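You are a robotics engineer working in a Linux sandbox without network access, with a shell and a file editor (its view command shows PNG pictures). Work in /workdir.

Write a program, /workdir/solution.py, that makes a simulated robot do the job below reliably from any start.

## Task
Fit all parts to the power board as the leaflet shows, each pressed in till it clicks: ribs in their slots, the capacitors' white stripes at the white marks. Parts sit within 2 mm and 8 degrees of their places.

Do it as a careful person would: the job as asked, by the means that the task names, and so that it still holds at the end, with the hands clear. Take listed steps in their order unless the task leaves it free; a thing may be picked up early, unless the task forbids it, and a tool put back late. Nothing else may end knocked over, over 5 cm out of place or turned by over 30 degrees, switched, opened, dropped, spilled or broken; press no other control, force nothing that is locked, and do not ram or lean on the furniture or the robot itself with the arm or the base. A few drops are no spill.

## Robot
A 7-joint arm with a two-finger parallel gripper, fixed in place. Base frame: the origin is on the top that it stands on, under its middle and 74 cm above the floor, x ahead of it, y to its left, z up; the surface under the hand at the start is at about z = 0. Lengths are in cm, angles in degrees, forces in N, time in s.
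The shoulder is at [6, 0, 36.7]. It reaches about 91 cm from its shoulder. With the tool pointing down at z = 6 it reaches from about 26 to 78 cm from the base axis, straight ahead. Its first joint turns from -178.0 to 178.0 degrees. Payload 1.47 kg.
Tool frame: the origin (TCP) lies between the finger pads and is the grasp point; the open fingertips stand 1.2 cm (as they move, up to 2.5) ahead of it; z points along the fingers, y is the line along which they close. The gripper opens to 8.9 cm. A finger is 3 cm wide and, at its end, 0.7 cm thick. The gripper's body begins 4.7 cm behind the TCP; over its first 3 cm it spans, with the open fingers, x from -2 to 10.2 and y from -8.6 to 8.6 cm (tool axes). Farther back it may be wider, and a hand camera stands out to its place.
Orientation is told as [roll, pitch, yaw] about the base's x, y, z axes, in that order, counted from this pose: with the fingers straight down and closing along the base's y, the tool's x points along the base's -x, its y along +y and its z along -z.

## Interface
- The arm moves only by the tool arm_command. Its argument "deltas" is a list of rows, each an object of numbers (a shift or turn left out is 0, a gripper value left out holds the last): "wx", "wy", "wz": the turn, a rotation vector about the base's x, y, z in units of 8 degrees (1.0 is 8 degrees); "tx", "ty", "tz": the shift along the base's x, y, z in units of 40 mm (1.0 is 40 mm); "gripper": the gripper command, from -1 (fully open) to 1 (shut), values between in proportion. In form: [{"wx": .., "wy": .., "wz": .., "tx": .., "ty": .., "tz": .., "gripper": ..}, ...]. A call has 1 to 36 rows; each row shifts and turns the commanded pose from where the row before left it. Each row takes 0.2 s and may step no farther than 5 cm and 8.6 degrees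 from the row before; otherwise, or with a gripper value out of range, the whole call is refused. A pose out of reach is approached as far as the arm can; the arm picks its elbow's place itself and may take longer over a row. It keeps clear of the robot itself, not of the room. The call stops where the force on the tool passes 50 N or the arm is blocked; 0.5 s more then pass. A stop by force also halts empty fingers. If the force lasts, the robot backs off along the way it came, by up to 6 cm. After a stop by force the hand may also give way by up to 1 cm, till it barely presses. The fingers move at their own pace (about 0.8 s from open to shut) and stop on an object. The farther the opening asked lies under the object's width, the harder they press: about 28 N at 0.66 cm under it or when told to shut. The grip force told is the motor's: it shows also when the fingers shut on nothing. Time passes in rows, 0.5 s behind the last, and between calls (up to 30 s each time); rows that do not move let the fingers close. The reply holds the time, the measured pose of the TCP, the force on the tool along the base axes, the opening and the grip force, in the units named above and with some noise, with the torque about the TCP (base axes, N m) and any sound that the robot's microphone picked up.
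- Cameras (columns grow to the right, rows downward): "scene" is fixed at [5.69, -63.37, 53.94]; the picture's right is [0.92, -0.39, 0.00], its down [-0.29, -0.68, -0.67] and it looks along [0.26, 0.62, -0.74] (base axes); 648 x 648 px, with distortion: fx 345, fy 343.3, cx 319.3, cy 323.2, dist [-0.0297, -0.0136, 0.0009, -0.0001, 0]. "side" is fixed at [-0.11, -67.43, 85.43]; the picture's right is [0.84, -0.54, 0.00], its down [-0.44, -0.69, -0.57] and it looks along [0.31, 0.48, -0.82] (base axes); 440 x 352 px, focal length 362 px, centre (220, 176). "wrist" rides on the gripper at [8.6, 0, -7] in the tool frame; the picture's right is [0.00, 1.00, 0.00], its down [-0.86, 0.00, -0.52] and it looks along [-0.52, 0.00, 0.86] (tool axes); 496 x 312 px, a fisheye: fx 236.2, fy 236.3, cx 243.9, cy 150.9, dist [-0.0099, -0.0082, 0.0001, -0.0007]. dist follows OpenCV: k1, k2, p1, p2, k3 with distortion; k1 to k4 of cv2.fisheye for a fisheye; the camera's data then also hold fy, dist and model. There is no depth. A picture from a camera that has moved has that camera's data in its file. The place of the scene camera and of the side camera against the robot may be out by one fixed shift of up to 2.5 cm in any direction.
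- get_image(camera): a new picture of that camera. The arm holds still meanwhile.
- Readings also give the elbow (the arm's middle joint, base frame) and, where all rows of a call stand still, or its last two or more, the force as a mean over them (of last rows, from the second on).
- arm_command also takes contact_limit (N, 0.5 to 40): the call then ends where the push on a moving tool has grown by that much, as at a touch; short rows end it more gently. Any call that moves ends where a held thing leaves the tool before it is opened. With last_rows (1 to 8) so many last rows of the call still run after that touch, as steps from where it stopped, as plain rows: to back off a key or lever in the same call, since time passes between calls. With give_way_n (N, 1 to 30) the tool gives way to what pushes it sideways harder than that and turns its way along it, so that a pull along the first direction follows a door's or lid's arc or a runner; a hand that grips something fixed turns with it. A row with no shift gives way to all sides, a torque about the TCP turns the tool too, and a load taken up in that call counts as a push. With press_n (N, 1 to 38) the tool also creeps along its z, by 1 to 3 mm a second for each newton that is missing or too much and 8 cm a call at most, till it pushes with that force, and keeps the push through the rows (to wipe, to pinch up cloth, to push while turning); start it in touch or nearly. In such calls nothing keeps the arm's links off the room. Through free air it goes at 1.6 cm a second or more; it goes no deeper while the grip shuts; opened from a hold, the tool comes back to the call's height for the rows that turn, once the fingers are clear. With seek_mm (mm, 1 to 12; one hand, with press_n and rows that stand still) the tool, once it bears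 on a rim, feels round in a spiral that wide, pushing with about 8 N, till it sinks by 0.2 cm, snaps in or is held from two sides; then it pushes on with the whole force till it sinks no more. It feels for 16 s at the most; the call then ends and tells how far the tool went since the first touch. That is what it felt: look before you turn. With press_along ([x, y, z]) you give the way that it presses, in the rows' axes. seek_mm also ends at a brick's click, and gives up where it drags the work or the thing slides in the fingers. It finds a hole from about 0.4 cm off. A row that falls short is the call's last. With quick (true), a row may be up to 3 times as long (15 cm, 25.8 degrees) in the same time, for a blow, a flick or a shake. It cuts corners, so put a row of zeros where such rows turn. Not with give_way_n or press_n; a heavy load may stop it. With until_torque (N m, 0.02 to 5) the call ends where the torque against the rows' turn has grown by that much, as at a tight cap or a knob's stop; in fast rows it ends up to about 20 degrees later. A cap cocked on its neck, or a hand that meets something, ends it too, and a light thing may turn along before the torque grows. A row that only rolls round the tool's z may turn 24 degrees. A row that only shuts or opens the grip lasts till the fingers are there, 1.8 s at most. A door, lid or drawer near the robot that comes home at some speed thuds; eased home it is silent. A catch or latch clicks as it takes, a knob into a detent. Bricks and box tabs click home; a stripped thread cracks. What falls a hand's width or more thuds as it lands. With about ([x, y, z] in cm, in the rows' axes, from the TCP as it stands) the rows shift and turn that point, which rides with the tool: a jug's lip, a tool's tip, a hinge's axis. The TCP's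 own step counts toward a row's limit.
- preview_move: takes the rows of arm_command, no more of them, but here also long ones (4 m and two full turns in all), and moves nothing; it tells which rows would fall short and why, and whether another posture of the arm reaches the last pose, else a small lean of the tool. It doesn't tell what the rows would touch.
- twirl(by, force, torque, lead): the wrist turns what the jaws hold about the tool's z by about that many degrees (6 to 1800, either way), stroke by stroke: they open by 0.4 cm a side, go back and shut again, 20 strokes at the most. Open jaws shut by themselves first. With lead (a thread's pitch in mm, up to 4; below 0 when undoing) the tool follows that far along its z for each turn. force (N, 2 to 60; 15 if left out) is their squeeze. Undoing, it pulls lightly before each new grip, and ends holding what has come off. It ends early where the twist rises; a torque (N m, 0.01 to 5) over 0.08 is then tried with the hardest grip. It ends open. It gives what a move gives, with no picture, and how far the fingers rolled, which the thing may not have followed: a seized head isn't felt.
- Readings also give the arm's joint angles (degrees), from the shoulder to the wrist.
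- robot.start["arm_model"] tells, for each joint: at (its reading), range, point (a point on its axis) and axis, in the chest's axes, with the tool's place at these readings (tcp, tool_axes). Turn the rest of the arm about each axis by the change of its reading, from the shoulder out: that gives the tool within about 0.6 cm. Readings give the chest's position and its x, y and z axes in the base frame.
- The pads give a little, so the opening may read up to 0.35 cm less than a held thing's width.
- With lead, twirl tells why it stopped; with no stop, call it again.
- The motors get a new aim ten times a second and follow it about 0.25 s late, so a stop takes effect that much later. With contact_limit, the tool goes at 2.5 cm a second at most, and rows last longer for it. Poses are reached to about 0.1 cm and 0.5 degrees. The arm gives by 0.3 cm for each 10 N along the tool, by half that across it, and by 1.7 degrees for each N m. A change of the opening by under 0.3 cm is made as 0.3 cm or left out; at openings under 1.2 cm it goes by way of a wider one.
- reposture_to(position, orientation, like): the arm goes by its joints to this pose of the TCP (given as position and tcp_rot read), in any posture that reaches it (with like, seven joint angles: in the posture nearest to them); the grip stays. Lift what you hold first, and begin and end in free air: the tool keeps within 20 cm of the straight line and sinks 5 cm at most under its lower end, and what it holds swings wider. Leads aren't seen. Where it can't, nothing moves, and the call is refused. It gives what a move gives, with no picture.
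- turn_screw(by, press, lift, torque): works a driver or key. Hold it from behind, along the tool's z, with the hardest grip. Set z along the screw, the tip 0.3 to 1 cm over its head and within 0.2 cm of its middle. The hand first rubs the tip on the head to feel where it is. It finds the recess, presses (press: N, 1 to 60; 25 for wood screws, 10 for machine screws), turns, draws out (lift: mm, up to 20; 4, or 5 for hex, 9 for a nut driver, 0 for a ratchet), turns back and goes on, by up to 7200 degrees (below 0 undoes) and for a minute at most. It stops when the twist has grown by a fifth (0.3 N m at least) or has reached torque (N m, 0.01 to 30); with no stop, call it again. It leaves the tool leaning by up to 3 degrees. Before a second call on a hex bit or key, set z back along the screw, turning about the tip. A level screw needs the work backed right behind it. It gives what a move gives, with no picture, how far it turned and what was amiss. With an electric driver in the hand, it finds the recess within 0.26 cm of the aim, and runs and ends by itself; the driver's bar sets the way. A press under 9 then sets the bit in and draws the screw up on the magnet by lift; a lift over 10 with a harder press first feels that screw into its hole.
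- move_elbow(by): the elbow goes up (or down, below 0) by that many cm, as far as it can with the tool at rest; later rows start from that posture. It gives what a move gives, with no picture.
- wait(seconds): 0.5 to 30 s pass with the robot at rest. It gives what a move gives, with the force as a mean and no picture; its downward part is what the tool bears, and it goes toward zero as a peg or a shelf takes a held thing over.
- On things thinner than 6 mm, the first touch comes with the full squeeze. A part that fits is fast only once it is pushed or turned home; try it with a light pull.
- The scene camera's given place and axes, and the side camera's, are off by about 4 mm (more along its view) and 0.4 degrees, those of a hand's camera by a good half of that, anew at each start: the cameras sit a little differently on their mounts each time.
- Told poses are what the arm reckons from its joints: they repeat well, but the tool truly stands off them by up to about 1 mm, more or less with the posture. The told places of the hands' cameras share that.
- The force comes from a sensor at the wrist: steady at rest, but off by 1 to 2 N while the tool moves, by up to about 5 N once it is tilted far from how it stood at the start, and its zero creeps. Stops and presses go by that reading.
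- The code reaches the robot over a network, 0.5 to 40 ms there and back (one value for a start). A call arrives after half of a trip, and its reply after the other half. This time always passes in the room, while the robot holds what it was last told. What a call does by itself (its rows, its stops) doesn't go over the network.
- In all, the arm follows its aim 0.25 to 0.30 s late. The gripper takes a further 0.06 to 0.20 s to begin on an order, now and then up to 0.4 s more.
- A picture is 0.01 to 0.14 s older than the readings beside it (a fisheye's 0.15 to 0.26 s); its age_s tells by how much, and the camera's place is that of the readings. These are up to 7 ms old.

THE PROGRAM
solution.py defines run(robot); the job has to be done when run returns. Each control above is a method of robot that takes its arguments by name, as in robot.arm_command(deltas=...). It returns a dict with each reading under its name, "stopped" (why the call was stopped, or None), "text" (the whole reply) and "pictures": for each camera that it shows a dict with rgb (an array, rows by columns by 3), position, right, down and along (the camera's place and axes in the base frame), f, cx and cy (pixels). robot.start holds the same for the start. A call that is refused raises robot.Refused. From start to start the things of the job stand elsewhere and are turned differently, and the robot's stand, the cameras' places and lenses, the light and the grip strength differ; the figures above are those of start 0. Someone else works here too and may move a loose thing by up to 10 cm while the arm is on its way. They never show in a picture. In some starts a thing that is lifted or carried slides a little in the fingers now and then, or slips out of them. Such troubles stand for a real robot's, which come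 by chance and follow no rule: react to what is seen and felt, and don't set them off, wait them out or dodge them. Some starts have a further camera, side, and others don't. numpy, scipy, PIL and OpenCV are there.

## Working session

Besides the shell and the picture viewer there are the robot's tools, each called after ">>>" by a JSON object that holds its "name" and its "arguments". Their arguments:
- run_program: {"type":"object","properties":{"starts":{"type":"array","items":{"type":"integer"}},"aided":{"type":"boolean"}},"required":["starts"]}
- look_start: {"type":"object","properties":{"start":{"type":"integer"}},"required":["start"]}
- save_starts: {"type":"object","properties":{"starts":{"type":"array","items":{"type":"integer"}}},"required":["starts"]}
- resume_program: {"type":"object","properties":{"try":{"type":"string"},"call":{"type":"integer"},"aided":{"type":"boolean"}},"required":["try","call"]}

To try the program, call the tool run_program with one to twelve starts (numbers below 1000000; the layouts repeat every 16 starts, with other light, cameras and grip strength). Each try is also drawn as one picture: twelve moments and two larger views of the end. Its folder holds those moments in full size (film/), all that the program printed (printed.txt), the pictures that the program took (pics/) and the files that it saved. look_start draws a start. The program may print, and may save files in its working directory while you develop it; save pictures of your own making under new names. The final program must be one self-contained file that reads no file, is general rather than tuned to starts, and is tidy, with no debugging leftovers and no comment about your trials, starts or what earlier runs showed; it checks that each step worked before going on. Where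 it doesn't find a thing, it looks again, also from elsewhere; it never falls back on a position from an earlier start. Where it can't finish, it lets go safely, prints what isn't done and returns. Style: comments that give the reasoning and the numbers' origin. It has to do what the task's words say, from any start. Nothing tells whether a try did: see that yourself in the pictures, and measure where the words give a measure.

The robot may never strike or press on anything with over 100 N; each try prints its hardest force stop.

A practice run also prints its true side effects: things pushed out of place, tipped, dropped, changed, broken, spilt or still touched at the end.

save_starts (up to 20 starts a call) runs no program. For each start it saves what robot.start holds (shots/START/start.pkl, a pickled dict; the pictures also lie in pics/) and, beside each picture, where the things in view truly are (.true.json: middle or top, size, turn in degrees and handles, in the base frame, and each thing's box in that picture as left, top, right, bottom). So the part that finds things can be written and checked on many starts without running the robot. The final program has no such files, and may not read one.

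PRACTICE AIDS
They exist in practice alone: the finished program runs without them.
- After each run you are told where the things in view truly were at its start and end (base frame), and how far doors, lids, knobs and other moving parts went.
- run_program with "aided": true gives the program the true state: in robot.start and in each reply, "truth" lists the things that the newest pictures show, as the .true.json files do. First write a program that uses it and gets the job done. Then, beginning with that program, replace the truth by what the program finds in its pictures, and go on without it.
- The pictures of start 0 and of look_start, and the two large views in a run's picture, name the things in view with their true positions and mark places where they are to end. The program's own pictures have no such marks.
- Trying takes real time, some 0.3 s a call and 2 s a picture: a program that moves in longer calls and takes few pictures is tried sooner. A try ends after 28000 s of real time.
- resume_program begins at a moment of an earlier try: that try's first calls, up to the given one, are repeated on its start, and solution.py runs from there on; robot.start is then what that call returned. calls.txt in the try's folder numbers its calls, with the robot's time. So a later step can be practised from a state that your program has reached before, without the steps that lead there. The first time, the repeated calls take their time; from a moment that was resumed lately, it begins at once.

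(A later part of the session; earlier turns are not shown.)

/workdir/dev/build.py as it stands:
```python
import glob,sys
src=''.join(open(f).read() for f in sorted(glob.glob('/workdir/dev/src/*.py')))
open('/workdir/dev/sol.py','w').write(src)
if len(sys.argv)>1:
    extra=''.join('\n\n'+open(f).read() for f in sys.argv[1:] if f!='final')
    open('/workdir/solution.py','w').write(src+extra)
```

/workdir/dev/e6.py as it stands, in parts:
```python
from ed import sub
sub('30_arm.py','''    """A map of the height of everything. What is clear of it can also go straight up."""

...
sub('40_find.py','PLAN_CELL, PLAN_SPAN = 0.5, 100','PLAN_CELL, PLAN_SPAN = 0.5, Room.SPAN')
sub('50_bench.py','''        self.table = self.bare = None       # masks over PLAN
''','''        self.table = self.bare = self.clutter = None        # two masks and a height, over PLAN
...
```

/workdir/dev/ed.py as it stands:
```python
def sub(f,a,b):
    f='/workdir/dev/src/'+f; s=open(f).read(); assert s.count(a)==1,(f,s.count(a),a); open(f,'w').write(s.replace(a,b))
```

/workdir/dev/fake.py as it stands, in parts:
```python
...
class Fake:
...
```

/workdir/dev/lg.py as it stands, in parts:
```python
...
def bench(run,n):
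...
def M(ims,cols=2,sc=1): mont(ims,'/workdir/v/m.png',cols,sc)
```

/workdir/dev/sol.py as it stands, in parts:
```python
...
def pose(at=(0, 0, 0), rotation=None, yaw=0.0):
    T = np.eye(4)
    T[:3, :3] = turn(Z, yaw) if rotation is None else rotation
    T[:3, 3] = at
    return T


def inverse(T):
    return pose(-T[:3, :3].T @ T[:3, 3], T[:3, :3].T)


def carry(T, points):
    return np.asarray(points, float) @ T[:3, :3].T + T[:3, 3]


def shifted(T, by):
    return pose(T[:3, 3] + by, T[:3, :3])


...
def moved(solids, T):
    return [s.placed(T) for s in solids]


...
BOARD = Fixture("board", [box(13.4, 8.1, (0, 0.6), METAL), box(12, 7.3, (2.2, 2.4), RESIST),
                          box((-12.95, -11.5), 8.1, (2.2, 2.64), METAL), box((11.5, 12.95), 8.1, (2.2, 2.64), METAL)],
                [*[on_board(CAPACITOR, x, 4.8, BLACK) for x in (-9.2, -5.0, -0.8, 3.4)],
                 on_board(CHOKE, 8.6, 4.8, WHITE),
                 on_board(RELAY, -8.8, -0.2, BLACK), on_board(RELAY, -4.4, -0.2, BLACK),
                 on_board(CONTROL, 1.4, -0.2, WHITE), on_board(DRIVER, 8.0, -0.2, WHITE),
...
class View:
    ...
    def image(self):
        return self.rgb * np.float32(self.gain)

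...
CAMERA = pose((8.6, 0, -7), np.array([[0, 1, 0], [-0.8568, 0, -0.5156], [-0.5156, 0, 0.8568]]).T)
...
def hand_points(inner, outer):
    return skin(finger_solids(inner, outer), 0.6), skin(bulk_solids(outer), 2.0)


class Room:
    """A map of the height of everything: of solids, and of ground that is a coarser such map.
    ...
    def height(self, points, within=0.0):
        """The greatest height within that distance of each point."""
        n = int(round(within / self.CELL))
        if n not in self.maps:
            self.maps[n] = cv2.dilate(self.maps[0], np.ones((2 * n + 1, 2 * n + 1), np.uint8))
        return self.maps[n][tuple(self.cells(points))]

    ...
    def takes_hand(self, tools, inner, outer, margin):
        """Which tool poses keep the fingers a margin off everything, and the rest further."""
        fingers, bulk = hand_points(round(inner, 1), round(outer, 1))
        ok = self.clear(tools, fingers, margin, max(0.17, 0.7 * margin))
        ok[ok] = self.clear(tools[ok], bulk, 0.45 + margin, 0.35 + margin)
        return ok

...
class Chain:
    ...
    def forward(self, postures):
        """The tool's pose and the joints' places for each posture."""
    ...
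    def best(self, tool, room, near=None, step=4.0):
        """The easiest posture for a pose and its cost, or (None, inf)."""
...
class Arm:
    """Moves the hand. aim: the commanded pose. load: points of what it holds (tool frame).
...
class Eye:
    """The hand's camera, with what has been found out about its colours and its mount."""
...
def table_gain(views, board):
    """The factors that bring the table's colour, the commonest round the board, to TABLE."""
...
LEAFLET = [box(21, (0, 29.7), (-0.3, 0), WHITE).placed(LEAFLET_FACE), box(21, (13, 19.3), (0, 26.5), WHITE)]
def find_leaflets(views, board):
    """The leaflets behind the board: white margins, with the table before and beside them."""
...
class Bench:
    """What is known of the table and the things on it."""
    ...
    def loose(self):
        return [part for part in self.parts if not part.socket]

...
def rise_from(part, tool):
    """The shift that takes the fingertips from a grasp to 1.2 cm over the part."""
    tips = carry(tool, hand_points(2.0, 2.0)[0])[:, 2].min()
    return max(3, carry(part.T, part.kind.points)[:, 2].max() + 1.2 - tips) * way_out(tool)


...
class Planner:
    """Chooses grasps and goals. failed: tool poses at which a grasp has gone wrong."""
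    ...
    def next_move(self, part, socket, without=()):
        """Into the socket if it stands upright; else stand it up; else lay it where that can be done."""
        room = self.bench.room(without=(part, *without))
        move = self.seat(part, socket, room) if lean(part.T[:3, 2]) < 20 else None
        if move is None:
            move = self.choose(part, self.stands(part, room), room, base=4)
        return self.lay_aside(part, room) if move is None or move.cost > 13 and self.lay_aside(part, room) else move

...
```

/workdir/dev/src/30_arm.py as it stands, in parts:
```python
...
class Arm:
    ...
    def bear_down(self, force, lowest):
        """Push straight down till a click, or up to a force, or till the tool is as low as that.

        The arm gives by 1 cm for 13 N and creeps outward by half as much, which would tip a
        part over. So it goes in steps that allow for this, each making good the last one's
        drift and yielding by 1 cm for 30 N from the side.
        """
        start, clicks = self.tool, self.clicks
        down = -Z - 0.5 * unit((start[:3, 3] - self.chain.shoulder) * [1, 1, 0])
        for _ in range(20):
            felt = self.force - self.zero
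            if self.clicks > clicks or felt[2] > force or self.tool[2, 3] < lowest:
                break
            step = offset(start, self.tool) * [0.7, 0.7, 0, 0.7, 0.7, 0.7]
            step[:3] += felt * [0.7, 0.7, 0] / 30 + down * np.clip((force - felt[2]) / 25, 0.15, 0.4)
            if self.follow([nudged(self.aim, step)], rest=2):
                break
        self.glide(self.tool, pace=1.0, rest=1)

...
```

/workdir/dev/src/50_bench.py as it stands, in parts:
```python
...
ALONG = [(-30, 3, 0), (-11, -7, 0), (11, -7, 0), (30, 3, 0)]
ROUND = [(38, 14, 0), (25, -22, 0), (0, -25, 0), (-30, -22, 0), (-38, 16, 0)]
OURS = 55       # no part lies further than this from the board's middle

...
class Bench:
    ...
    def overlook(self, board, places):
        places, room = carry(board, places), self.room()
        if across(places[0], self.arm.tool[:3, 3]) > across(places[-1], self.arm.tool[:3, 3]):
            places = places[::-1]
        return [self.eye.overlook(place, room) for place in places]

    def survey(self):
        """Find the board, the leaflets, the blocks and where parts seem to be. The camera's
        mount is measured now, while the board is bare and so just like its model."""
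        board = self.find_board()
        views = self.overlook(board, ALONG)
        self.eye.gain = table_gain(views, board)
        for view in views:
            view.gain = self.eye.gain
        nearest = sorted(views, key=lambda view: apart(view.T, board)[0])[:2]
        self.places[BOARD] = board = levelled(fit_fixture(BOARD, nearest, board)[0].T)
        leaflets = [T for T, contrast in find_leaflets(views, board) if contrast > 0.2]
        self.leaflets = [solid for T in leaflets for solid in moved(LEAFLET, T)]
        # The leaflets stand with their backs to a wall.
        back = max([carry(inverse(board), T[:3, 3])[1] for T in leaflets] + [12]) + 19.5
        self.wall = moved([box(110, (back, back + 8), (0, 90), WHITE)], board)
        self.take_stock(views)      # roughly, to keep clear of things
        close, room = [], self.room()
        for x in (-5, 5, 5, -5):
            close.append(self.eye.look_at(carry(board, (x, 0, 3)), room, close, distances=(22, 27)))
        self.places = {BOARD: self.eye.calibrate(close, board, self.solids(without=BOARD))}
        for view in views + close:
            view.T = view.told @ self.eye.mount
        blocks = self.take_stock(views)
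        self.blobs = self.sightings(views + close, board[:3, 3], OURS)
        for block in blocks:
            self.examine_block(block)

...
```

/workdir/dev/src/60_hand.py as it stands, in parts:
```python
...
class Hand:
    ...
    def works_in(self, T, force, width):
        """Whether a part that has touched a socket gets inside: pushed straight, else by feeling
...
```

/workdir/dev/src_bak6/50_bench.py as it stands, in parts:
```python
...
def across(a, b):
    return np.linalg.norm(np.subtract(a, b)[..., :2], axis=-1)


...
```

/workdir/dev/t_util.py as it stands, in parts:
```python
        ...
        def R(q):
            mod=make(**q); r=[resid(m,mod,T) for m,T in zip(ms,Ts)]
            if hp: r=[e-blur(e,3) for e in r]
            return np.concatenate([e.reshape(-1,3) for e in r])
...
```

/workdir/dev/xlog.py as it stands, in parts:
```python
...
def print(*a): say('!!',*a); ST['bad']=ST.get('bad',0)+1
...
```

View /workdir/v/m.png

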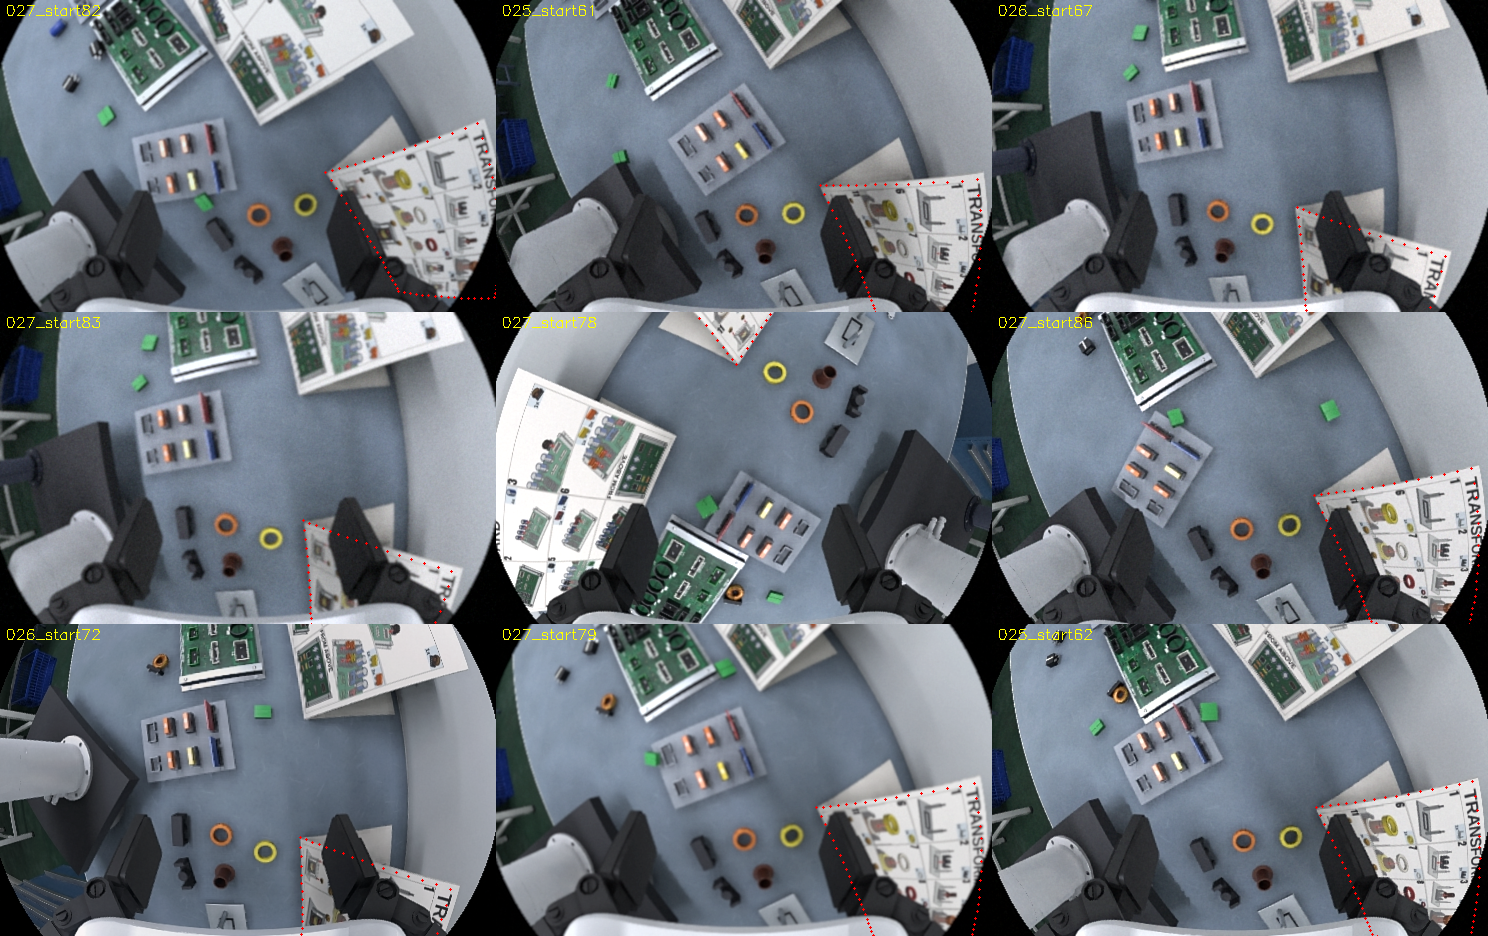

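```bash
cd /workdir/dev; cat src/60_hand.py; grep -h "bear " ../runs/02[67]_start*/log.txt | grep -v TIP | awk '{n=0; for(i=3;i<=NF;i++) if($i ~ /@/){split($i,a,"@"); if(a[2]<0.12) n=1}; if(n) print}' | cut -c1-170 | head -30
```

```text
# ------------------------------------------------------------------------- handling

class Hand:
    """Takes, carries, sets down and presses. hold: the held part's pose in the tool frame.
    doubt: by how much its height may be off, once it has slid. origin: where it was taken from.
    share: how badly it fitted the last picture."""

    def __init__(self, bench):
        self.bench, self.arm, self.eye = bench, bench.arm, bench.eye
        self.part = self.hold = self.width = self.doubt = self.origin = self.share = None

    def holds(self):
        return self.part is not None and self.arm.width > max(0.5 * self.width, self.width - 0.6)

    def last_look(self, part):
        """The shift to where the part is seen from just over it; it may have been moved meanwhile."""
        view, others = self.eye.snap(), self.bench.solids(without=part)
        matches = watching([view], part.kind, part.T, others, 0.05, 0.6)
        if not matches:
            return 0 * Z
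        fit = align(matches, part.T, CLOSING_IN, (part.T, UNTURNED))
        shift, aside = weighed(view, part.T[:3, 3], fit.T[:3, 3], np.diag([0.15, 0.15, 0.04]) ** 2)
        # A part in its place gives a share under 0.55 and lies under 0.4 aside. One that
        # has been found there again after such a doubt just shows badly from here.
        lenience = 0.15 * part.doubted
        if fit.share > 0.6 + lenience or fit.edges < 0.38 - lenience or aside > 0.45 + lenience:
            part.doubted += 1
            raise Moved("it isn't where it was")
        standing = part.kind in TERMINALS and lean(part.T[:3, 2]) < 20
        if standing and screws_seen([view], part.kind, fit.T, others) < -0.05:
            raise Trouble("it stands on its head")
        return shift * [1, 1, 0]

    def grasp(self, move):
        arm, bench, part = self.arm, self.bench, move.part
        tool = part.T @ move.G
        rise = rise_from(part, tool)
        arm.opening = opening_for(move.width, move.margin)
        arm.travel(shifted(tool, rise), bench.room())
        part.T = shifted(part.T, self.last_look(part))
        tool = part.T @ move.G
        arm.must(arm.glide(shifted(tool, 0.8 * rise), rest=1))
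        part.studied = False
        if arm.glide(tool, pace=0.5, contact_limit=6, rest=1):
            raise Trouble("the fingers met something")
        arm.settle(tool)
        arm.set_opening(max(move.width - 1.1, 0))      # that's the full squeeze, but they can't slam shut
        if abs(arm.width - move.width) > 0.3 + 0.03 * move.width:
            gripped = arm.width
            arm.set_opening(max(opening_for(move.width, move.margin), gripped + 0.4))
            raise Trouble(f"the grip is {gripped:.2f} wide, not {move.width:.2f}")
        # The pads centre it and square it up; what is off in their plane stays so.
        planned, axis = inverse(move.G), move.G[2, :3] * (part.kind is CAPACITOR)
        off = offset(inverse(arm.tool) @ part.T, planned)
        bench.parts.remove(part)
        self.part, self.width, self.doubt, self.share = part, arm.width, 0, 1
        self.set_hold(nudged(planned, off * [1, 0, 1, 0, 1, 0] + np.r_[0, 0, 0, axis * (axis @ off[3:])]))

    def take(self, move):
        arm, part = self.arm, move.part
        self.grasp(move)
        self.origin = self.bench.nest_at(part.T[:3, 3], [part.kind]) or Goal(part.T)
        self.origin.T = part.T
        limit = 35 if self.origin.fixture is BOARD else 14      # a socket grips, and the board is fixed
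        arm.must(arm.glide(shifted(arm.aim, 2.4 * Z), pace=0.4, contact_limit=limit, rest=1))

    def set_hold(self, hold):
        self.hold, self.arm.load = hold, carry(hold, self.part.kind.points)

    def check_hold(self, view):
        """See how the part sits in the fingers: it may have slid down or tipped in the pads' plane.
        A single picture easily mistakes how it's tipped, so only a clear gain counts for that."""
        if not self.holds():
            raise Trouble("it has slipped out")
        kind, tool = self.part.kind, self.arm.tool
        T, axes, up = tool @ self.hold, tool[:3, :3], way_out(tool)
        matches = watching([view], kind, T, self.bench.solids(), 0.05, 2.4)
        starts = [shifted(T, -slide * up) for slide in (0, 0.7, 1.4, 2.1)]
        fit = min((align(matches, start, CLOSING_IN, (start, UNTURNED)) for start in starts),
                  key=lambda fit: fit.left + 0.5 * np.sum(np.cross(up, (fit.T - T)[:3, 3]) ** 2))
        tipped = align(matches, fit.T, CLOSING_IN, (fit.T, belief([0.5, 0.5, 0.5, 0.05, 15, 0.05], axes)))
        rotation = T[:3, :3]
        if apart(tipped.T, T)[1] > 10 and tipped.left < 0.8 * fit.left:
            fit, rotation = tipped, tipped.T[:3, :3]
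        before, self.share = self.share, fit.share
        if fit.share > max(FITS, before + 0.3):
            raise Trouble("it has been wrenched round in the fingers")
        gripped = axes @ np.diag([0.12, 0.02, 0.12]) ** 2 @ axes.T
        shift, aside = weighed(view, T[:3, 3], fit.T[:3, 3], gripped)
        slide = weighed(view, T[:3, 3], fit.T[:3, 3], 3 * gripped + np.outer(up, up))[0]
        slid = aside > 0.28 and slide @ up < -0.25
        # A slide must explain the picture clearly better than any shift at the old height does.
        as_high = belief([0.2, 0.2, 0.005, 0.05, 0.05, 0.05])
        mistaken = slid and fit.left > 0.88 * align(matches, T, CLOSING_IN, (T, as_high)).left
        # A card shows only its edge, which tells less than the look before the grasp did.
        if fit.share < FITS + 0.12 and not mistaken and (slid or kind not in CARDS):
            self.set_hold(inverse(tool) @ pose(T[:3, 3] + (slide if slid else shift), rotation))
            self.doubt = max(self.doubt, 0.4 * slid)

    def check_socket(self, view, goal):
        """The goal as this picture shows it, which cancels the arm's own error at this posture."""
        place, at = self.bench.places[goal.fixture], goal.socket.floor[:3, 3]
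        near = Model(goal.fixture.frame + [solid for socket in goal.fixture.sockets
                                           if across(socket.floor[:3, 3], at) < 7.5 for solid in socket.solids])
        others = self.bench.solids(without=goal.fixture) + moved(self.part.kind.solids, self.arm.tool @ self.hold)
        match = Match(view, near, place, others, slack=1)
        steady = belief([0.15, 0.15, 0.03, 0.05, 0.05, 0.3])
        fit, other = (align([match], T, CLOSING_IN[1:], (T, steady), edges_only=True)
                      for T in (place, match.slid_into_place(place, 0.8)))
        fit = other if other.edges > fit.edges + 0.04 else fit
        if goal.fixture is not BOARD and fit.edges < 0.3:       # in its place it gives over 0.4
            raise Moved("the block isn't where it was")
        T = fit.T @ inverse(place) @ goal.T
        return shifted(goal.T, (T - goal.T)[:3, 3] * [1, 1, 0])

    def approach(self, goal):
        """Bring the part down on its goal till it touches; gives the goal's pose as seen from there."""
        arm, room = self.arm, self.bench.room()
        rim = goal.socket.kind.depth if goal.socket else 0
        arm.travel(shifted(goal.T, (rim + 1.5) * Z) @ inverse(self.hold), room)
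        for _ in range(3):
            view, before, arm.zero = self.eye.snap(), self.hold, arm.force
            self.check_hold(view)
            T = self.check_socket(view, goal) if goal.socket else goal.T
            shift, tip = apart(self.hold, before)
            if shift < 0.3 and tip < 4:
                break
            arm.must(arm.glide(shifted(T, (rim + 1.5) * Z) @ inverse(self.hold), rest=1))
        if not room.takes_hand((T @ inverse(self.hold))[None], self.width, self.width + 0.3, 0)[0]:
            raise Trouble("the way it sits in the fingers leaves them no room")
        over = shifted(T, (rim + 0.5) * Z) @ inverse(self.hold)
        if not arm.glide(over, pace=0.4, contact_limit=4, rest=1):
            arm.settle(over)
            arm.glide(shifted(arm.aim, -(rim + 1.3) * Z), pace=0.15, contact_limit=3)
        if not self.holds():
            raise Trouble("it has slipped out")
        return T

    def height_over(self, T):
        return (self.arm.tool @ self.hold)[2, 3] - T[2, 3]

    def works_in(self, T, force, width):
        """Whether a part that has touched a socket gets inside: pushed straight, else by feeling
        round, width mm wide. Inside, it rests on the catch, at most 0.7 over its seat."""
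        arm, clicks, touched = self.arm, self.arm.clicks, self.height_over(T)
        arm.press(force)
        low_enough = np.clip(touched - 0.3, 0.4 - self.doubt, 0.72 + self.doubt)
        inside = arm.clicks > clicks or self.height_over(T) < low_enough
        if not inside:
            sank = "sank" in (arm.press(force, seek_mm=width) or "")
            inside = arm.clicks > clicks or self.height_over(T) < (1.0 if sank else 0.72) + self.doubt * sank
        arm.press(1)
        return inside

    def enter(self, goal):
        """Bring the part into its socket or nest, or on to the table; gives the goal's true pose.
        A block stands loose, and a hard push or a wide spiral would drag it along."""
        arm, kind = self.arm, self.part.kind
        for force, width in ((14, 3), (14, 5), (14, 7)) if goal.final else ((6, 2), (6, 3), (6, 3)):
            T = self.approach(goal)
            # It touches too early if it has slid down in the fingers unseen.
            self.doubt = np.clip(self.height_over(T) - kind.depth, self.doubt, 0.8)
            if not goal.final and self.height_over(T) < (0.7 if goal.socket else 2.5):
                return T
            if goal.socket and self.works_in(T, force, width):
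                return T
            arm.must(arm.glide(shifted(arm.aim, (kind.depth + 1 - self.height_over(T)) * Z), pace=0.5))
        raise Trouble("it doesn't go down there")

    def set_down(self, goal):
        part = self.part
        part.T = self.enter(goal)
        # A part that was misread touches down too early or too late. What stands flat stays
        # as it's put; a capacitor may lean in its nest, and anything may roll.
        part.sure &= abs(self.height_over(part.T)) < 0.3
        part.studied = part.sure and goal.T[2, 2] > 0.99 and part.kind is not CAPACITOR
        part.doubted = 0
        self.let_go()

    def let_go(self):
        """Open as far as there is room, and rise."""
        arm, rise = self.arm, 5 * way_out(self.arm.tool)
        if self.part:
            rise = rise_from(self.part, arm.tool)
            margin = margins_at(self.bench.room(), arm.tool[None], np.round([arm.width], 1))[0]
            arm.set_opening(opening_for(arm.width, margin))
            self.bench.parts.append(self.part)
        self.part = arm.load = None
        arm.glide(shifted(arm.aim, rise), pace=0.8, rest=1)

    def insert(self, goal):
        """Into the board's socket, and home. At 25 to 33 N a part slides in the grip; what
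        needs more is pressed with the fingertips."""
        arm, part, clicks = self.arm, self.part, self.arm.clicks
        T = self.enter(goal)
        if arm.clicks == clicks:
            arm.bear_down(38, (T @ inverse(self.hold))[2, 3] - 0.15)
        part.T = self.bench.places[BOARD] @ goal.socket.seat
        self.let_go()
        if arm.clicks == clicks and not self.press_home(part):
            raise Trouble("it doesn't go home")
        part.socket = goal.socket

    def press_home(self, part):
        """Press on its top with the shut fingertips (a card's edge must lie across their seam).
        Tells whether it's home: it clicks, or its top is felt to be where it belongs."""
        arm, room, clicks = self.arm, self.bench.room(without=[part]), self.arm.clicks
        top = carry(part.T, part.kind.half[2] * Z)
        yaws = (90, 270, 60, 120, 240, 300) if part.kind in CARDS else range(0, 360, 30)
        tools = np.array([pose(top + tip_reach(0) * Z, part.T[:3, :3] @ turn(Z, yaw) @ DOWN) for yaw in yaws])
        costs = tightness(margins_at(room, tools, np.zeros(len(tools))))
        costs += [arm.chain.best(tool, room, arm.joints)[1] for tool in tools]
        tool = tools[costs.argmin()]
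        arm.set_opening(0)
        arm.travel(shifted(tool, 1.8 * Z), self.bench.room())
        arm.settle(shifted(tool, 1.8 * Z))
        arm.zero = arm.force
        there = bool(arm.glide(shifted(arm.aim, -2.2 * Z), pace=0.2, contact_limit=3))
        if there:
            arm.bear_down(42, tool[2, 3] - 0.4)
        home = there and (arm.clicks > clicks or abs(arm.tool[2, 3] - tool[2, 3]) < 0.25)
        arm.glide(shifted(arm.aim, 3 * Z), pace=0.8, rest=1)
        return home

    def slide(self, slide):
        arm = self.arm
        arm.set_opening(slide.opening)
        arm.travel(shifted(slide.first, 5 * Z), self.bench.room())
        if not arm.glide(slide.first, pace=0.5, contact_limit=4, rest=1):
            arm.set_opening(0)
            arm.glide(slide.last, pace=0.5, contact_limit=14, rest=1)
            arm.set_opening(slide.opening)
        back = unit((slide.first - slide.last)[:3, 3]) * (not slide.opening)        # off what has been pushed
        arm.glide(shifted(arm.aim, 6 * Z + back), pace=1.0, rest=1)

    def twist(self, move):
        """Turn a capacitor in its socket."""
        part = move.part
        self.grasp(move)
        part.T = pose(part.T[:3, 3], move.goal.T[:3, :3])
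        self.arm.must(self.arm.follow(line(self.arm.aim, part.T @ inverse(self.hold), swing=2), rest=2))
        part.T = move.goal.T
        self.let_go()
1390   bear  12@0.57 13@0.24 23@0.09 4@0.09 side N 2 drift 0.06 rot 0.7
1427   bear  10@0.38 13@0.08 3@0.08 side N 4 drift 0.03 rot 0.6
1505   bear  12@0.66 20@0.52 18@0.10 1@0.10 side N 4 drift 0.05 rot 0.6
 318   bear  13@0.68 22@0.59 27@0.35 19@-0.20 1@-0.20 side N 5 drift 0.09 rot 0.9
 600   bear  12@0.58 20@0.50 15@0.09 1@0.09 side N 5 drift 0.03 rot 0.8
1365   bear  8@0.29 11@0.08 1@0.08 side N 4 drift 0.03 rot 0.4
 796   bear  10@0.60 17@0.54 22@0.44 19@0.04 2@0.04 side N 3 drift 0.05 rot 0.5
 969   bear  9@0.68 15@0.65 20@0.60 25@0.53 24@0.09 1@0.09 side N 3 drift 0.05 rot 0.7
1137   bear  9@0.64 15@0.59 21@0.51 19@0.07 0@0.06 side N 3 drift 0.06 rot 0.7
1271   bear  9@0.14 17@0.13 23@0.02 3@0.02 side N 3 drift 0.02 rot 0.4
1843   bear  7@0.55 15@0.55 20@0.47 17@0.07 0@0.08 side N 4 drift 0.07 rot 0.8
1927   bear  8@0.56 16@0.56 16@0.11 2@0.11 side N 2 drift 0.06 rot 0.6
 695   bear  10@0.76 16@0.71 22@0.62 26@0.55 21@-0.07 3@-0.07 side N 4 drift 0.10 rot 0.7
1355   bear  8@0.18 14@0.18 20@0.15 18@-0.23 3@-0.23 side N 3 drift 0.09 rot 1.1
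 476   bear  8@0.53 15@0.51 13@0.09 0@0.09 side N 3 drift 0.04 rot 0.7
 152   bear  10@0.70 17@0.67 21@0.59 27@0.53 24@0.07 3@0.07 side N 3 drift 0.08 rot 0.7
 692   bear  12@0.14 21@0.13 24@0.04 4@0.04 side N 2 drift 0.05 rot 0.5
 796   bear  8@0.70 14@0.70 22@0.69 24@0.49 23@0.10 1@0.10 side N 4 drift 0.04 rot 0.7
1028   bear  10@0.62 17@0.60 21@0.50 20@0.07 3@0.07 side N 3 drift 0.04 rot 0.6
 532   bear  9@0.73 16@0.70 20@0.62 25@0.57 22@0.11 3@0.11 side N 3 drift 0.06 rot 0.8
 885   bear  10@0.71 17@0.69 18@0.38 17@0.11 2@0.11 side N 3 drift 0.11 rot 0.6
1092   bear  9@0.60 16@0.59 13@0.11 3@0.11 side N 3 drift 0.03 rot 0.7
1164   bear  12@0.65 17@0.62 21@0.48 17@0.08 3@0.08 side N 5 drift 0.05 rot 0.9
 383   bear  10@0.74 16@0.71 22@0.62 28@0.56 22@0.05 2@0.06 side N 6 drift 0.07 rot 0.6
 522   bear  11@0.72 16@0.68 22@0.62 28@0.55 29@0.29 24@-0.23 2@-0.23 side N 5 drift 0.07 rot 0.6
1092   bear  9@0.11 4@0.11 side N 0 drift 0.01 rot 0.2
1195   bear  12@0.64 16@0.56 22@0.45 20@0.07 3@0.06 side N 3 drift 0.08 rot 0.7
1237   bear  10@0.54 12@0.25 17@0.09 5@0.09 side N 2 drift 0.06 rot 0.7
1280   bear  11@0.56 17@0.50 15@0.10 3@0.10 side N 3 drift 0.07 rot 0.8
 151   bear  10@0.73 15@0.69 20@0.63 25@0.57 26@0.23 26@-0.17 4@-0.17 side N 3 drift 0.08 rot 0.8
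```

```bash
cd /workdir/dev; cat > t133.py <<'E'
import glob,re
n=0;m=0;tips=0
for f in sorted(glob.glob('../runs/02[567]_start*/log.txt')):
    L=open(f).read().splitlines(); kind=''
    for i,l in enumerate(L):
        if ' TAKE ' in l: kind=l.split('TAKE')[1].split(' at ')[0]
        if ' bear ' in l and 'TIP' in l: tips+=1
        if ' bear ' in l and 'TIP' not in l:
            s=[(float(a),float(b)) for a,b in re.findall(r'(-?\d+)@(-?[\d.]+)',l)][:-1]; n+=1
            hit=[k for k in range(1,len(s)-1) if s[k][0]>22 and s[k-1][1]-s[k][1]>.2]
            if hit or (s and s[-1][1]<-.1):
                m+=1; print(f[8:19],kind[:9],'slip' if hit else '    ',' '.join('%.0f@%.2f'%x for x in s[-5:]),'CLICK' if 'heard' in L[i-1] else '')
print(n,m,tips)
E
python3 t133.py | tail -60; grep -h "press_home" ../runs/02[567]_start*/log.txt | awk '{print $NF}' | sort | uniq -c
```

```text
025_start59  capacito      15@0.64 20@0.58 24@0.52 29@0.37 22@-0.19 CLICK
025_start62  capacito slip 19@0.64 25@0.57 29@0.51 26@0.08 27@-0.25 CLICK
026_start65  capacito slip 13@0.68 22@0.59 27@0.35 19@-0.20 CLICK
026_start67  orange f      8@0.18 14@0.18 20@0.15 18@-0.23 CLICK
026_start71  capacito slip 16@0.68 22@0.62 28@0.55 29@0.29 24@-0.23 CLICK
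026_start72  relay slip 8@0.68 15@0.68 22@0.67 26@0.36 27@0.19 CLICK
026_start73  capacito slip 15@0.69 20@0.63 25@0.57 26@0.23 26@-0.17 
026_start74  capacito      15@0.67 20@0.62 25@0.54 29@0.40 23@-0.17 CLICK
026_start75  relay slip 8@0.79 14@0.76 22@0.75 23@0.53 22@0.13 CLICK
027_start83  capacito      17@0.71 20@0.62 25@0.58 29@0.46 21@-0.16 CLICK
027_start87  capacito slip 22@0.65 27@0.61 27@0.28 27@0.03 1@-0.16 
439 11 5
      1 False
      4 True
      1 fill/insert/press_home/bear_down/follow/follow
```

```bash
cd /workdir; for s in 76 77 79 81 83 84 86 87; do echo "== $s"; grep -E "!!|heard|SLIDE|STOP" runs/027_start$s/log.txt | grep -v -E "snap|All parts" | cut -c1-130; done
```

```text
== 76
 410 !! capacitor: it isn't where it was
 743 !! No view from there: no free way
 743 !! No view from there: no free way
 743 !! No view from there: no free way
 743 !! No view from there: no free way
1082     heard: pop
== 77
 841    STOP the held thing left the tool; the commanded pose is now the measured one fill/set_down/enter/approach/travel/<genexpr
 841 !! relay: the held thing left the tool; the commanded pose is now the measured one
1348 !! long terminal block: it found no way there; nothing moved
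1390     heard: thud
1390    STOP stopped in row 6: the held thing left the tool; the commanded pose is now the measured one fill/set_down/enter/approa
1390 !! long terminal block: stopped in row 6: the held thing left the tool; the commanded pose is now the measured one
== 79
 702 !! ring choke: it isn't where it was
== 81
 609    STOP the held thing left the tool; the commanded pose is now the measured one fill/set_down/enter/approach/travel/<genexpr
 609 !! capacitor: the held thing left the tool; the commanded pose is now the measured one
 652    STOP stopped in row 1: the held thing left the tool; the commanded pose is now the measured one fill/set_down/enter/approa
 652 !! capacitor: stopped in row 1: the held thing left the tool; the commanded pose is now the measured one
 950 !! ring choke: it found no way there; nothing moved
1045    STOP the held thing left the tool; the commanded pose is now the measured one fill/set_down/enter/approach/travel/<genexpr
1045 !! ring choke: the held thing left the tool; the commanded pose is now the measured one
1157    STOP stopped in row 8: the held thing left the tool; the commanded pose is now the measured one run/_fill2/fill/take/glide
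1157 !! ring choke: stopped in row 8: the held thing left the tool; the commanded pose is now the measured one
1256    STOP stopped in row 4: the held thing left the tool; the commanded pose is now the measured one fill/insert/enter/approach
1256 !! ring choke: stopped in row 4: the held thing left the tool; the commanded pose is now the measured one
1385 !! ring choke: it doesn't go down there
1480 !! relay: out of reach
== 83
 363 !! capacitor: it isn't where it was
 684 !! ring choke: the fingers can't get at it
 684 SLIDE [45.62 47.28  3.23][ 180.    0. -170.] [43.93 56.83  3.23] 0
== 84
 640 !! relay: it isn't where it was
 982    STOP the held thing left the tool; the commanded pose is now the measured one fill/set_down/enter/approach/travel/<genexpr
 982 !! relay: the held thing left the tool; the commanded pose is now the measured one
1387     heard: thud
1387    STOP the held thing left the tool; the commanded pose is now the measured one fill/set_down/enter/approach/travel/<genexpr
1387 !! short terminal block: the held thing left the tool; the commanded pose is now the measured one
== 86
 976 !! relay: it isn't where it was
1558    STOP stopped in row 12: the arm was blocked (hand on something outside); the commanded pose is now the measured one fill/t
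1558 !! long terminal block: stopped in row 12: the arm was blocked (hand on something outside); the commanded pose is now the mea
== 87
 503    STOP stopped in row 2: the force on the tool passed its limit at 62 N (the readings are from after the stop); the c _fill2
 937 !! No close look: can't get a view
```

```bash
cd /workdir/dev; cp -r src src_bak15; cat > e1.py <<'E'
from ed import sub
sub('30_arm.py','''        drift and yielding by 1 cm for 30 N from the side.
        """
        start, clicks = self.tool, self.clicks
''','''        drift and yielding by 1 cm for 30 N from the side. If it sinks under 22 N or more
        without a click, the fingers are sliding down what they hold and would strike the socket.
        """
        start, before, clicks = self.tool, self.tool, self.clicks
''')
sub('30_arm.py','''            felt = self.force - self.zero
            if self.clicks > clicks or felt[2] > force or self.tool[2, 3] < lowest:
                break
''','''            felt, sunk, before = self.force - self.zero, (before - self.tool)[2, 3], self.tool
            sliding = self.load is not None and felt[2] > 22 and sunk > 0.2
            if self.clicks > clicks or felt[2] > force or self.tool[2, 3] < lowest or sliding:
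                break
''')
sub('50_bench.py','''OURS = 55 ''','''BEYOND = (58, 5, 0)     # from over the board, the fingers hide the foot of the next job's leaflet
OURS = 55 ''')
sub('50_bench.py','''        places, room = carry(board, places), self.room()
        if across(places[0], self.arm.tool[:3, 3]) > across(places[-1], self.arm.tool[:3, 3]):
            places = places[::-1]
        return [self.eye.overlook(place, room) for place in places]
''','''        """A picture of each of a row of places; it begins at the row's nearer end."""
        places, room = carry(board, places), self.room()
        way = 1 if across(places[0], self.arm.tool[:3, 3]) < across(places[-1], self.arm.tool[:3, 3]) else -1
        return [self.eye.overlook(place, room) for place in places[::way]][::way]
''')
sub('50_bench.py','''        views = self.overlook(board, ALONG)
        self.eye.gain = table_gain(views, board)
        for view in views:
''','''        *views, beyond = self.overlook(board, [*ALONG, BEYOND])
        self.eye.gain = table_gain(views, board)
        for view in [*views, beyond]:
''')
sub('50_bench.py','find_leaflets(views, board) if','find_leaflets([*views, beyond], board) if')
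E
python3 e1.py; python3 build.py; sed -n 90,140p xlog.py; cat fake.py | head -40
```

```text
def _sv(s,r,b): say('SURVEY #%d'%len(LOG),'mount',desc(s.eye.mount),[desc(T) for T in s.places.values()],'leaf',[desc(x.T) for x in s.leaflets[1::2]],[p.kind.name[:3]+'?'*(not p.sure) for p in s.loose()],'real %.0f'%(time.time()-ST['t0']))
wrap(Bench,'survey',None,_sv); wrap(Bench,'search',None,_sv)
wrap(Hand,'press_home',None,lambda s,r,b,p:say('  press_home',p.kind.name,r))
def _in(s,r,b):
    for p in s.bench.parts:
        if p.socket: say('FINAL',p.kind.name,terr(p.kind,s.bench.places[BOARD]@p.socket.seat))
wrap(Job,'inspect',None,_in)
def _fill(s,r,b,*a):
    if len(LOG)>800 or ST['reply']['time_s']>3600: raise RuntimeError('too long')
wrap(Job,'examine',None,_fill)
wrap(Job,'fill',lambda s,so:say('SOCKET',BOARD.sockets.index(so),so.kind.name,'real %.0f'%(time.time()-ST['t0'])))
_init=Job.__init__
def init(s,robot): _init(s,robot); ST['job']=s
Job.__init__=init
_run=run
def run(robot):
    ST['f']=open('log.txt','w'); ST['t0']=time.time()
    try: _run(robot)
    except BaseException: say(traceback.format_exc()[-1500:]); builtins.print('CRASH')
    finally:
        j=ST['job']
        m='END fitted %d troubles %d sim %.0f real %.0f'%(sum(bool(p.socket) for p in j.bench.parts),ST.get('bad',0)-1,ST['reply']['time_s'],time.time()-ST['t0']); say(m); builtins.print(m)
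        pickle.dump(LOG,open('log.pkl','wb')); pickle.dump((j.bench.bare,j.bench.table,j.bench.clutter),open('table.pkl','wb'))
_fl=Job.fill
def _fill2(s,so):
    try: return _fl(s,so)
    except Trouble as t:
        print('GIVEN UP',t); s.empty_hand(); ST.setdefault('gave',[]).append(so); return Part(FUSE_20,pose(),False)
Job.fill=_fill2

_es=Job.empty_sockets
Job.empty_sockets=lambda s:[so for so in _es(s) if so not in ST.get('gave',[])]
from t_util import *
class Fake:
    class Refused(Exception): pass
    def __init__(s,n=0,q=None):
        s.start=pickle.load(open('/workdir/shots/%d/start.pkl'%n,'rb')); s.c=Chain(s.start); s.q=np.array(s.start['joint angles'] if q is None else q,float)
        s.T=s.c.forward(s.q[None])[0][0]; s.w=8.88; s.t=0; s.start={**s.start,**s.reply()}; s.calls=[]
    def reply(s):
        return {'position':s.T[:3,3].tolist(),'tcp_rot':Rotation.from_matrix(s.T[:3,:3]@DOWN).as_euler('xyz',degrees=True).tolist(),'joint angles':s.q.tolist(),'gripper_width':s.w,'grip_force':0,'contact_force':[0,0,0],'text':'','stopped':None,'time_s':s.t}
    def arm_command(s,deltas,**k):
        for r in deltas:
            st=np.array([r.get(x,0) for x in('tx','ty','tz','wx','wy','wz')])*np.repeat([4,np.radians(8)],3)
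            s.T=nudged(s.T,st); s.w=8.88*(1-r['gripper'])/2; s.t+=.2
            if st.any():
                q=s.c.postures(s.T,1.)
                if len(q): s.q=q[np.sum((q-s.q)**2,1).argmin()]
                else: print('fake: unreachable row')
        s.t+=.5; s.calls.append('rows%d'%len(deltas)); return s.reply()
    def reposture_to(s,position,orientation,like):
        s.t+=.75+np.abs(s.q-like).max()/50; s.q=np.array(like); s.T=s.c.forward(s.q[None])[0][0]; s.calls.append('swing'); return s.reply()
def bench(run,q=None):
    info=pickle.load(open('/workdir/runs/%s/info.pkl'%run,'rb')); r=Fake(0,q); a=Arm(r); e=Eye(a); b=Bench(a,e)
    e.gain,e.mount=info['gain'],info['mount']
    b.places={f:info['places'][f.name] for f in(BOARD,RING_BLOCK,CARD_BLOCK) if f.name in info['places']}
    b.leaflets=[Solid(T,s.half,s.colour) for T,s in zip(info['leaflets'],LEAFLET*2)]; b.wall=[Solid(info['wall'],(110,4,45),WHITE)]
    return b,info
```

```bash
cd /workdir; awk '$1>=1040 && $1<=1125' runs/027_start76/log.txt | cut -c1-200; echo; awk '$1>=1500 && $1<=1600' runs/027_start86/log.txt | cut -c1-260; echo;  awk '$1>=920 && $1<=990' runs/027_start87/log.txt | cut -c1-200; grep -l "pop" runs/02*/log.txt
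```

```text
1042   hover #101 moved [ 0.11  0.01 -0.  ] 
1046   took w 0.20 grip 25
1054   hold #102 sh 0.56 e 0.74 tip 2 gain 1.00 d [0. 0. 0.]  
1054   socket d [ 0.01 -0.01] e 0.64
1060     heard: snap
1060   touch f [ 3.  1. -0.] off [0.1  0.09 1.  ] 
1062   press f [-0. -1. 13.] off [0.15 0.09 0.95] 
1079   seek 3 f [-0. -1.  8.] off [0.13 0.33 0.91] 
1082     heard: pop
1084   hold #103 sh 0.64 e 0.68 tip 3 gain 0.99 d [0. 0. 0.]  SLID
1084   socket d [-0.02  0.02] e 0.65
1087   touch f [ 1. -1. -1.] off [ 0.09 -0.01  1.74] 
1088     heard: snap
1088   press f [-2. -2.  9.] off [0.11 0.21 0.92] 
1090   let go at [40.43 34.01  5.65] f [1. 0. 3.]
1093 SOCKET 8 driver card real 1491
1093 TAKE driver card at [58. 32.  3.] cost 1.0 w 0.2 mg 0.60 lean 0->0 board FINAL
1098   hover #104 moved [0.08 0.02 0.  ] 
1102   took w 0.20 grip 24
1108   hold #105 sh 0.55 e 0.76 tip 3 gain 0.99 d [0. 0. 0.]  
1108   socket d [ 0.05 -0.01] e 0.64
1112   touch f [ 1. -0. -1.] off [ 0.05 -0.03  0.9 ] 
1114     heard: snap
1114   press f [-2. -2.  9.] off [ 0.06 -0.01  0.07] 
1115   let go at [47.07 33.95  4.75] f [1. 0. 3.]
1118 SOCKET 9 yellow fuse real 1516
1118 TAKE yellow fuse at [65. 28.  3.] cost 2.1 w 0.8 mg 0.60 lean 0->0 board FINAL
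1124   hover #106 moved [ 0.08  0.01 -0.  ] 

1505   hover #146 moved [-0.02  0.    0.  ] 
1509   took w 3.28 grip 28
1521   hold #147 sh 0.31 e 0.56 tip 8 gain 0.89 d [-0.08 -0.08  0.  ]  
1524   touch f [-0.  0.  0.] off [-0.03 -0.01  0.13] 
1524   let go at [  8.97 -42.51   0.76] f [-0.  0.  0.]
1540 EXAMINE [  9. -42.   1.] #148-150 long   []
1540 TAKE long terminal block at [  9. -43.   1.] cost 9.8 w 3.2 mg 0.40 lean 60->30 table[  9. -42.] up
1558    STOP stopped in row 12: the arm was blocked (hand on something outside); the commanded pose is now the measured one fill/take/grasp/travel/follow/follow
1558 !! long terminal block: stopped in row 12: the arm was blocked (hand on something outside); the commanded pose is now the measured one
1573 EXAMINE [  9. -43.   1.] #151-153 long   []
1573 TAKE long terminal block at [  9. -43.   1.] cost 9.9 w 3.2 mg 0.40 lean 30->60 table[ 50. -11.] up
1588   hover #154 moved [ 0.01 -0.    0.  ] 
1592   took w 3.25 grip 28

 937 EXAMINE [ 51. -52.   1.] #88-91  [('bla', 0.46), ('bla', 0.39)]
 937 !! No close look: can't get a view
 963 EXAMINE [ 66. -19.   1.] #92-94 relay  []
 963 TAKE relay at [ 66. -19.   1.] cost 8.1 w 2.8 mg 0.60 lean 30->60 table[ 48. -12.] up
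 972   hover #95 moved [-0.04 -0.01 -0.  ] 
 977   took w 2.81 grip 28
runs/027_start76/log.txt
```

```bash
cd /workdir; ls runs/027_start86 runs/027_start86/film; awk '{print}' runs/027_start86/calls.txt | grep -E " 15(3[89]|4[0-9]|5[0-9]|6[0-2])(\.| )" | cut -c1-330 | head -20; head -1 runs/027_start86/log.txt | cut -c1-400
```

```text
runs/027_start86:
calls.txt
film
film.png
log.pkl
log.txt
pics
printed.txt
solution.py
table.pkl

runs/027_start86/film:
00_0s.png
01_55s.png
02_141s.png
03_200s.png
04_276s.png
05_391s.png
06_599s.png
07_822s.png
08_1014s.png
09_1184s.png
10_1457s.png
11_1660s.png
1006 1538.5 s reposture_to
1007 1539.5 s arm_command
1008 1539.5 s get_image
1009 1547.8 s arm_command
1010 1553.2 s reposture_to
1011 1555.1 s reposture_to
1012 1558.0 s arm_command
1013 1560.1 s arm_command
1014 1561.7 s arm_command
1015 1562.9 s reposture_to
  87 SURVEY #15 mount [-0.03 -0.26  0.33][-0.4  0.1 -0.1] ['[ 35.99 -34.02   0.  ][   0.1   -0.  -179.8]', '[ 10.72 -23.36  -0.  ][   0.     0.  -153.2]', '[ 59.79 -32.73  -0.  ][   0.     0.  -179.8]'] leaf ['[ 37.35 -63.64  13.25][   0.     0.  -179.9]'] ['dri', 'yel', 'ora', 'ora', 'ora', 'sho?', 'con', 'rel', 'rin'] real 279
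```

```bash
cd /workdir/dev; cat > t134.py <<'E'
from lg import *
run='027_start86'
b=bench(run,150); st=L(run)[151][4]
b2=bench(run,151); b.parts=b2.parts
part=[p for p in b.loose() if p.kind.name.startswith('long')][0]; print(part.T.round(2))
pl=Planner(b); so=[s for s in BOARD.sockets if s.kind is part.kind][0]
m=pl.next_move(part,so); tool=part.T@m.G; print('cost',m.cost,'tool',tool[:3,3],'z',tool[:3,2],'x',tool[:3,0])
over=shifted(tool,rise_from(part,tool)); q,_=b.arm.chain.best(over,b.room(),b.arm.joints,step=1.); print(q)
print('joints',b.arm.chain.forward(q[None])[1][0][[3,4,6]])
f,bulk=hand_points(3.2,4.3); P=carry(over,bulk); print('bulk range',P.min(0),P.max(0),'cam',(over@CAMERA)[:3,3])
print('wall',b.wall[0].T[:3,3])
B=b.places[BOARD]; leaf=moved(LEAFLET,B@pose((65.4,12,0))); R=Room(leaf); print('clear of 2nd leaflet',R.takes_hand(over[None],3.2,4.3,0), (P[:,2]-R.height(P)).min())
M([np.ascontiguousarray(view(run,n).image.clip(0,255).astype(np.uint8)[...,::-1]) for n in(148,149,150,151,152,153)],3)
E
python3 t134.py
```

```text
[[  0.71  -0.    -0.7    8.91]
 [ -0.7   -0.    -0.71 -42.52]
 [  0.     1.    -0.     0.62]
 [  0.     0.     0.     1.  ]]
cost 9.764511915557415 tool [  7.081 -44.392   2.829] z [ 0.606  0.619 -0.5  ] x [0.35  0.357 0.866]
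[-133.926   75.386   45.249   76.693  -10.58    92.021 -136.   ]
joints [[-11.629 -23.688  40.505]
 [ -9.732 -54.012  22.904]
 [ -1.996 -53.656  13.318]]
bulk range [-12.608 -64.393   5.152] [ 10.126 -41.426  22.033] cam [  5.848 -45.651  16.777]
wall [ 36.028 -70.99   45.   ]
clear of 2nd leaflet [False] -11.720984780849697
```

```bash
cd /workdir/dev; cat > e2.py <<'E'
from ed import sub
sub('60_hand.py','''        arm, kind = self.arm, self.part.kind
        for force, width in''','''        arm, kind, clicks = self.arm, self.part.kind, self.arm.clicks
        for force, width in''')
sub('60_hand.py','''            if goal.socket and self.works_in(T, force, width):''','''            if goal.socket and (arm.clicks > clicks or self.works_in(T, force, width)):''')
E
python3 e2.py; python3 build.py; awk 'length>120' src/*.py; cat > t135.py <<'E'
from lg import *
boards={0:(34.1,-29,-90),1:(24.75,-23.33,-135),2:(31,-34,180),3:(34,41,-90),5:(45.96,4.95,-135),6:(36,-34,180),8:(45.96,-2.12,-135),9:(34,31,-90),10:(49.5,8.49,-135),11:(41,-34,180),12:(39,34,0),13:(36,-29,180)}
for n,(x,y,a) in boards.items():
    for first in (ALONG[0],BEYOND):
        r=Fake(0); arm=Arm(r); e=Eye(arm); b=Bench(arm,e); B=pose((x,y,0),yaw=a)
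        e.snap=lambda:(arm.tool.copy(),arm.joints.copy())
        e.overlook(carry(B,first),b.room())
        out=b.overlook(B,[*ALONG,BEYOND]); T,q=out[-1]
        J=arm.chain.forward(q[None])[1][0]; P=np.vstack([carry(T,hand_points(8.9,8.9)[1])]); 
        print(n,'cam',carry(inverse(B),(T@CAMERA)[:3,3]).round(0),'max back hand %.0f joints %.0f'%(carry(inverse(B),P)[:,1].max(),carry(inverse(B),J)[:,1].max()),'q',q.round(0))
E
python3 t135.py
```

```text
0 cam [26. -7. 45.] max back hand 1 joints -11 q [-56.  15. -15. 136.  -5. -38.   7.]
0 cam [26. -7. 45.] max back hand 1 joints -11 q [-54.  16. -17. 136.  -6. -38.   8.]
1 cam [46. -2. 43.] max back hand 4 joints -8 q [-97.   1.  -9. 143.  -2. -10.   2.]
1 cam [46. -2. 43.] max back hand 4 joints -8 q [-95.   3. -22. 134. -70.  -9.  63.]
2 cam [57.  4. 43.] max back hand 6 joints -7 q [-128.  -14.   -9.  141.   30.   31.  -60.]
2 cam [57.  4. 43.] max back hand 11 joints 0 q [-122.  -14.   -2.  141.  -34.   33.   63.]
3 cam [58.  6. 43.] max back hand 11 joints 1 q [  -7.  -12.  -39.  129.   21.   72. -116.]
3 cam [58.  6. 43.] max back hand 14 joints 5 q [ -1. -25.  -4. 145. -35.  62.  99.]
5 cam [61.  8. 43.] max back hand 11 joints -2 q [-94. -13. -10. 133.  28.  61. -90.]
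5 cam [57.  4. 43.] max back hand 19 joints 11 q [-59. -10.  -6. 130. -30.  73. 125.]
6 cam [59.  7. 43.] max back hand 12 joints 2 q [-112.  -14.   -5.  139.  -30.   38.   59.]
6 cam [59.  7. 43.] max back hand 12 joints 2 q [-116.  -14.   -1.  139.  -29.   38.   58.]
8 cam [60.  7. 43.] max back hand 14 joints 4 q [-54. -15. -24. 137. -35.  43.  62.]
8 cam [60.  7. 43.] max back hand 18 joints 10 q [-60.  -2. -11. 122. -32.  60.  91.]
9 cam [59.  6. 43.] max back hand 16 joints 8 q [-17. -13.  -5. 135. -34.  59.  96.]
9 cam [59.  6. 43.] max back hand 16 joints 8 q [-22. -13.   1. 135. -33.  58.  95.]
10 cam [59.  6. 43.] max back hand 21 joints 13 q [-36.  -9. -22. 128. -30.  77. 124.]
10 cam [59.  6. 43.] max back hand 16 joints 7 q [-76. -26.  15. 145. -25.  58.  91.]
11 cam [57.  4. 43.] max back hand 13 joints 4 q [-100.  -14.   -3.  137.  -37.   55.   99.]
11 cam [57.  4. 43.] max back hand 13 joints 4 q [-95. -14.  -8. 136. -38.  56. 100.]
12 cam [ 22. -11.  46.] max back hand -2 joints -15 q [ 36.  17. -15. 133.  -5. -40.   7.]
12 cam [ 22. -11.  46.] max back hand -2 joints -15 q [ 37.  18. -17. 133.  -5. -40.   8.]
13 cam [58.  5. 43.] max back hand 15 joints 7 q [-100.  -14.  -11.  136.  -37.   58.   99.]
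13 cam [58.  5. 43.] max back hand 15 joints 7 q [-94. -14. -16. 135. -39.  59. 100.]
```

```bash
cd /workdir/dev; python3 build.py xlog.py
```

```text
(no output)
```

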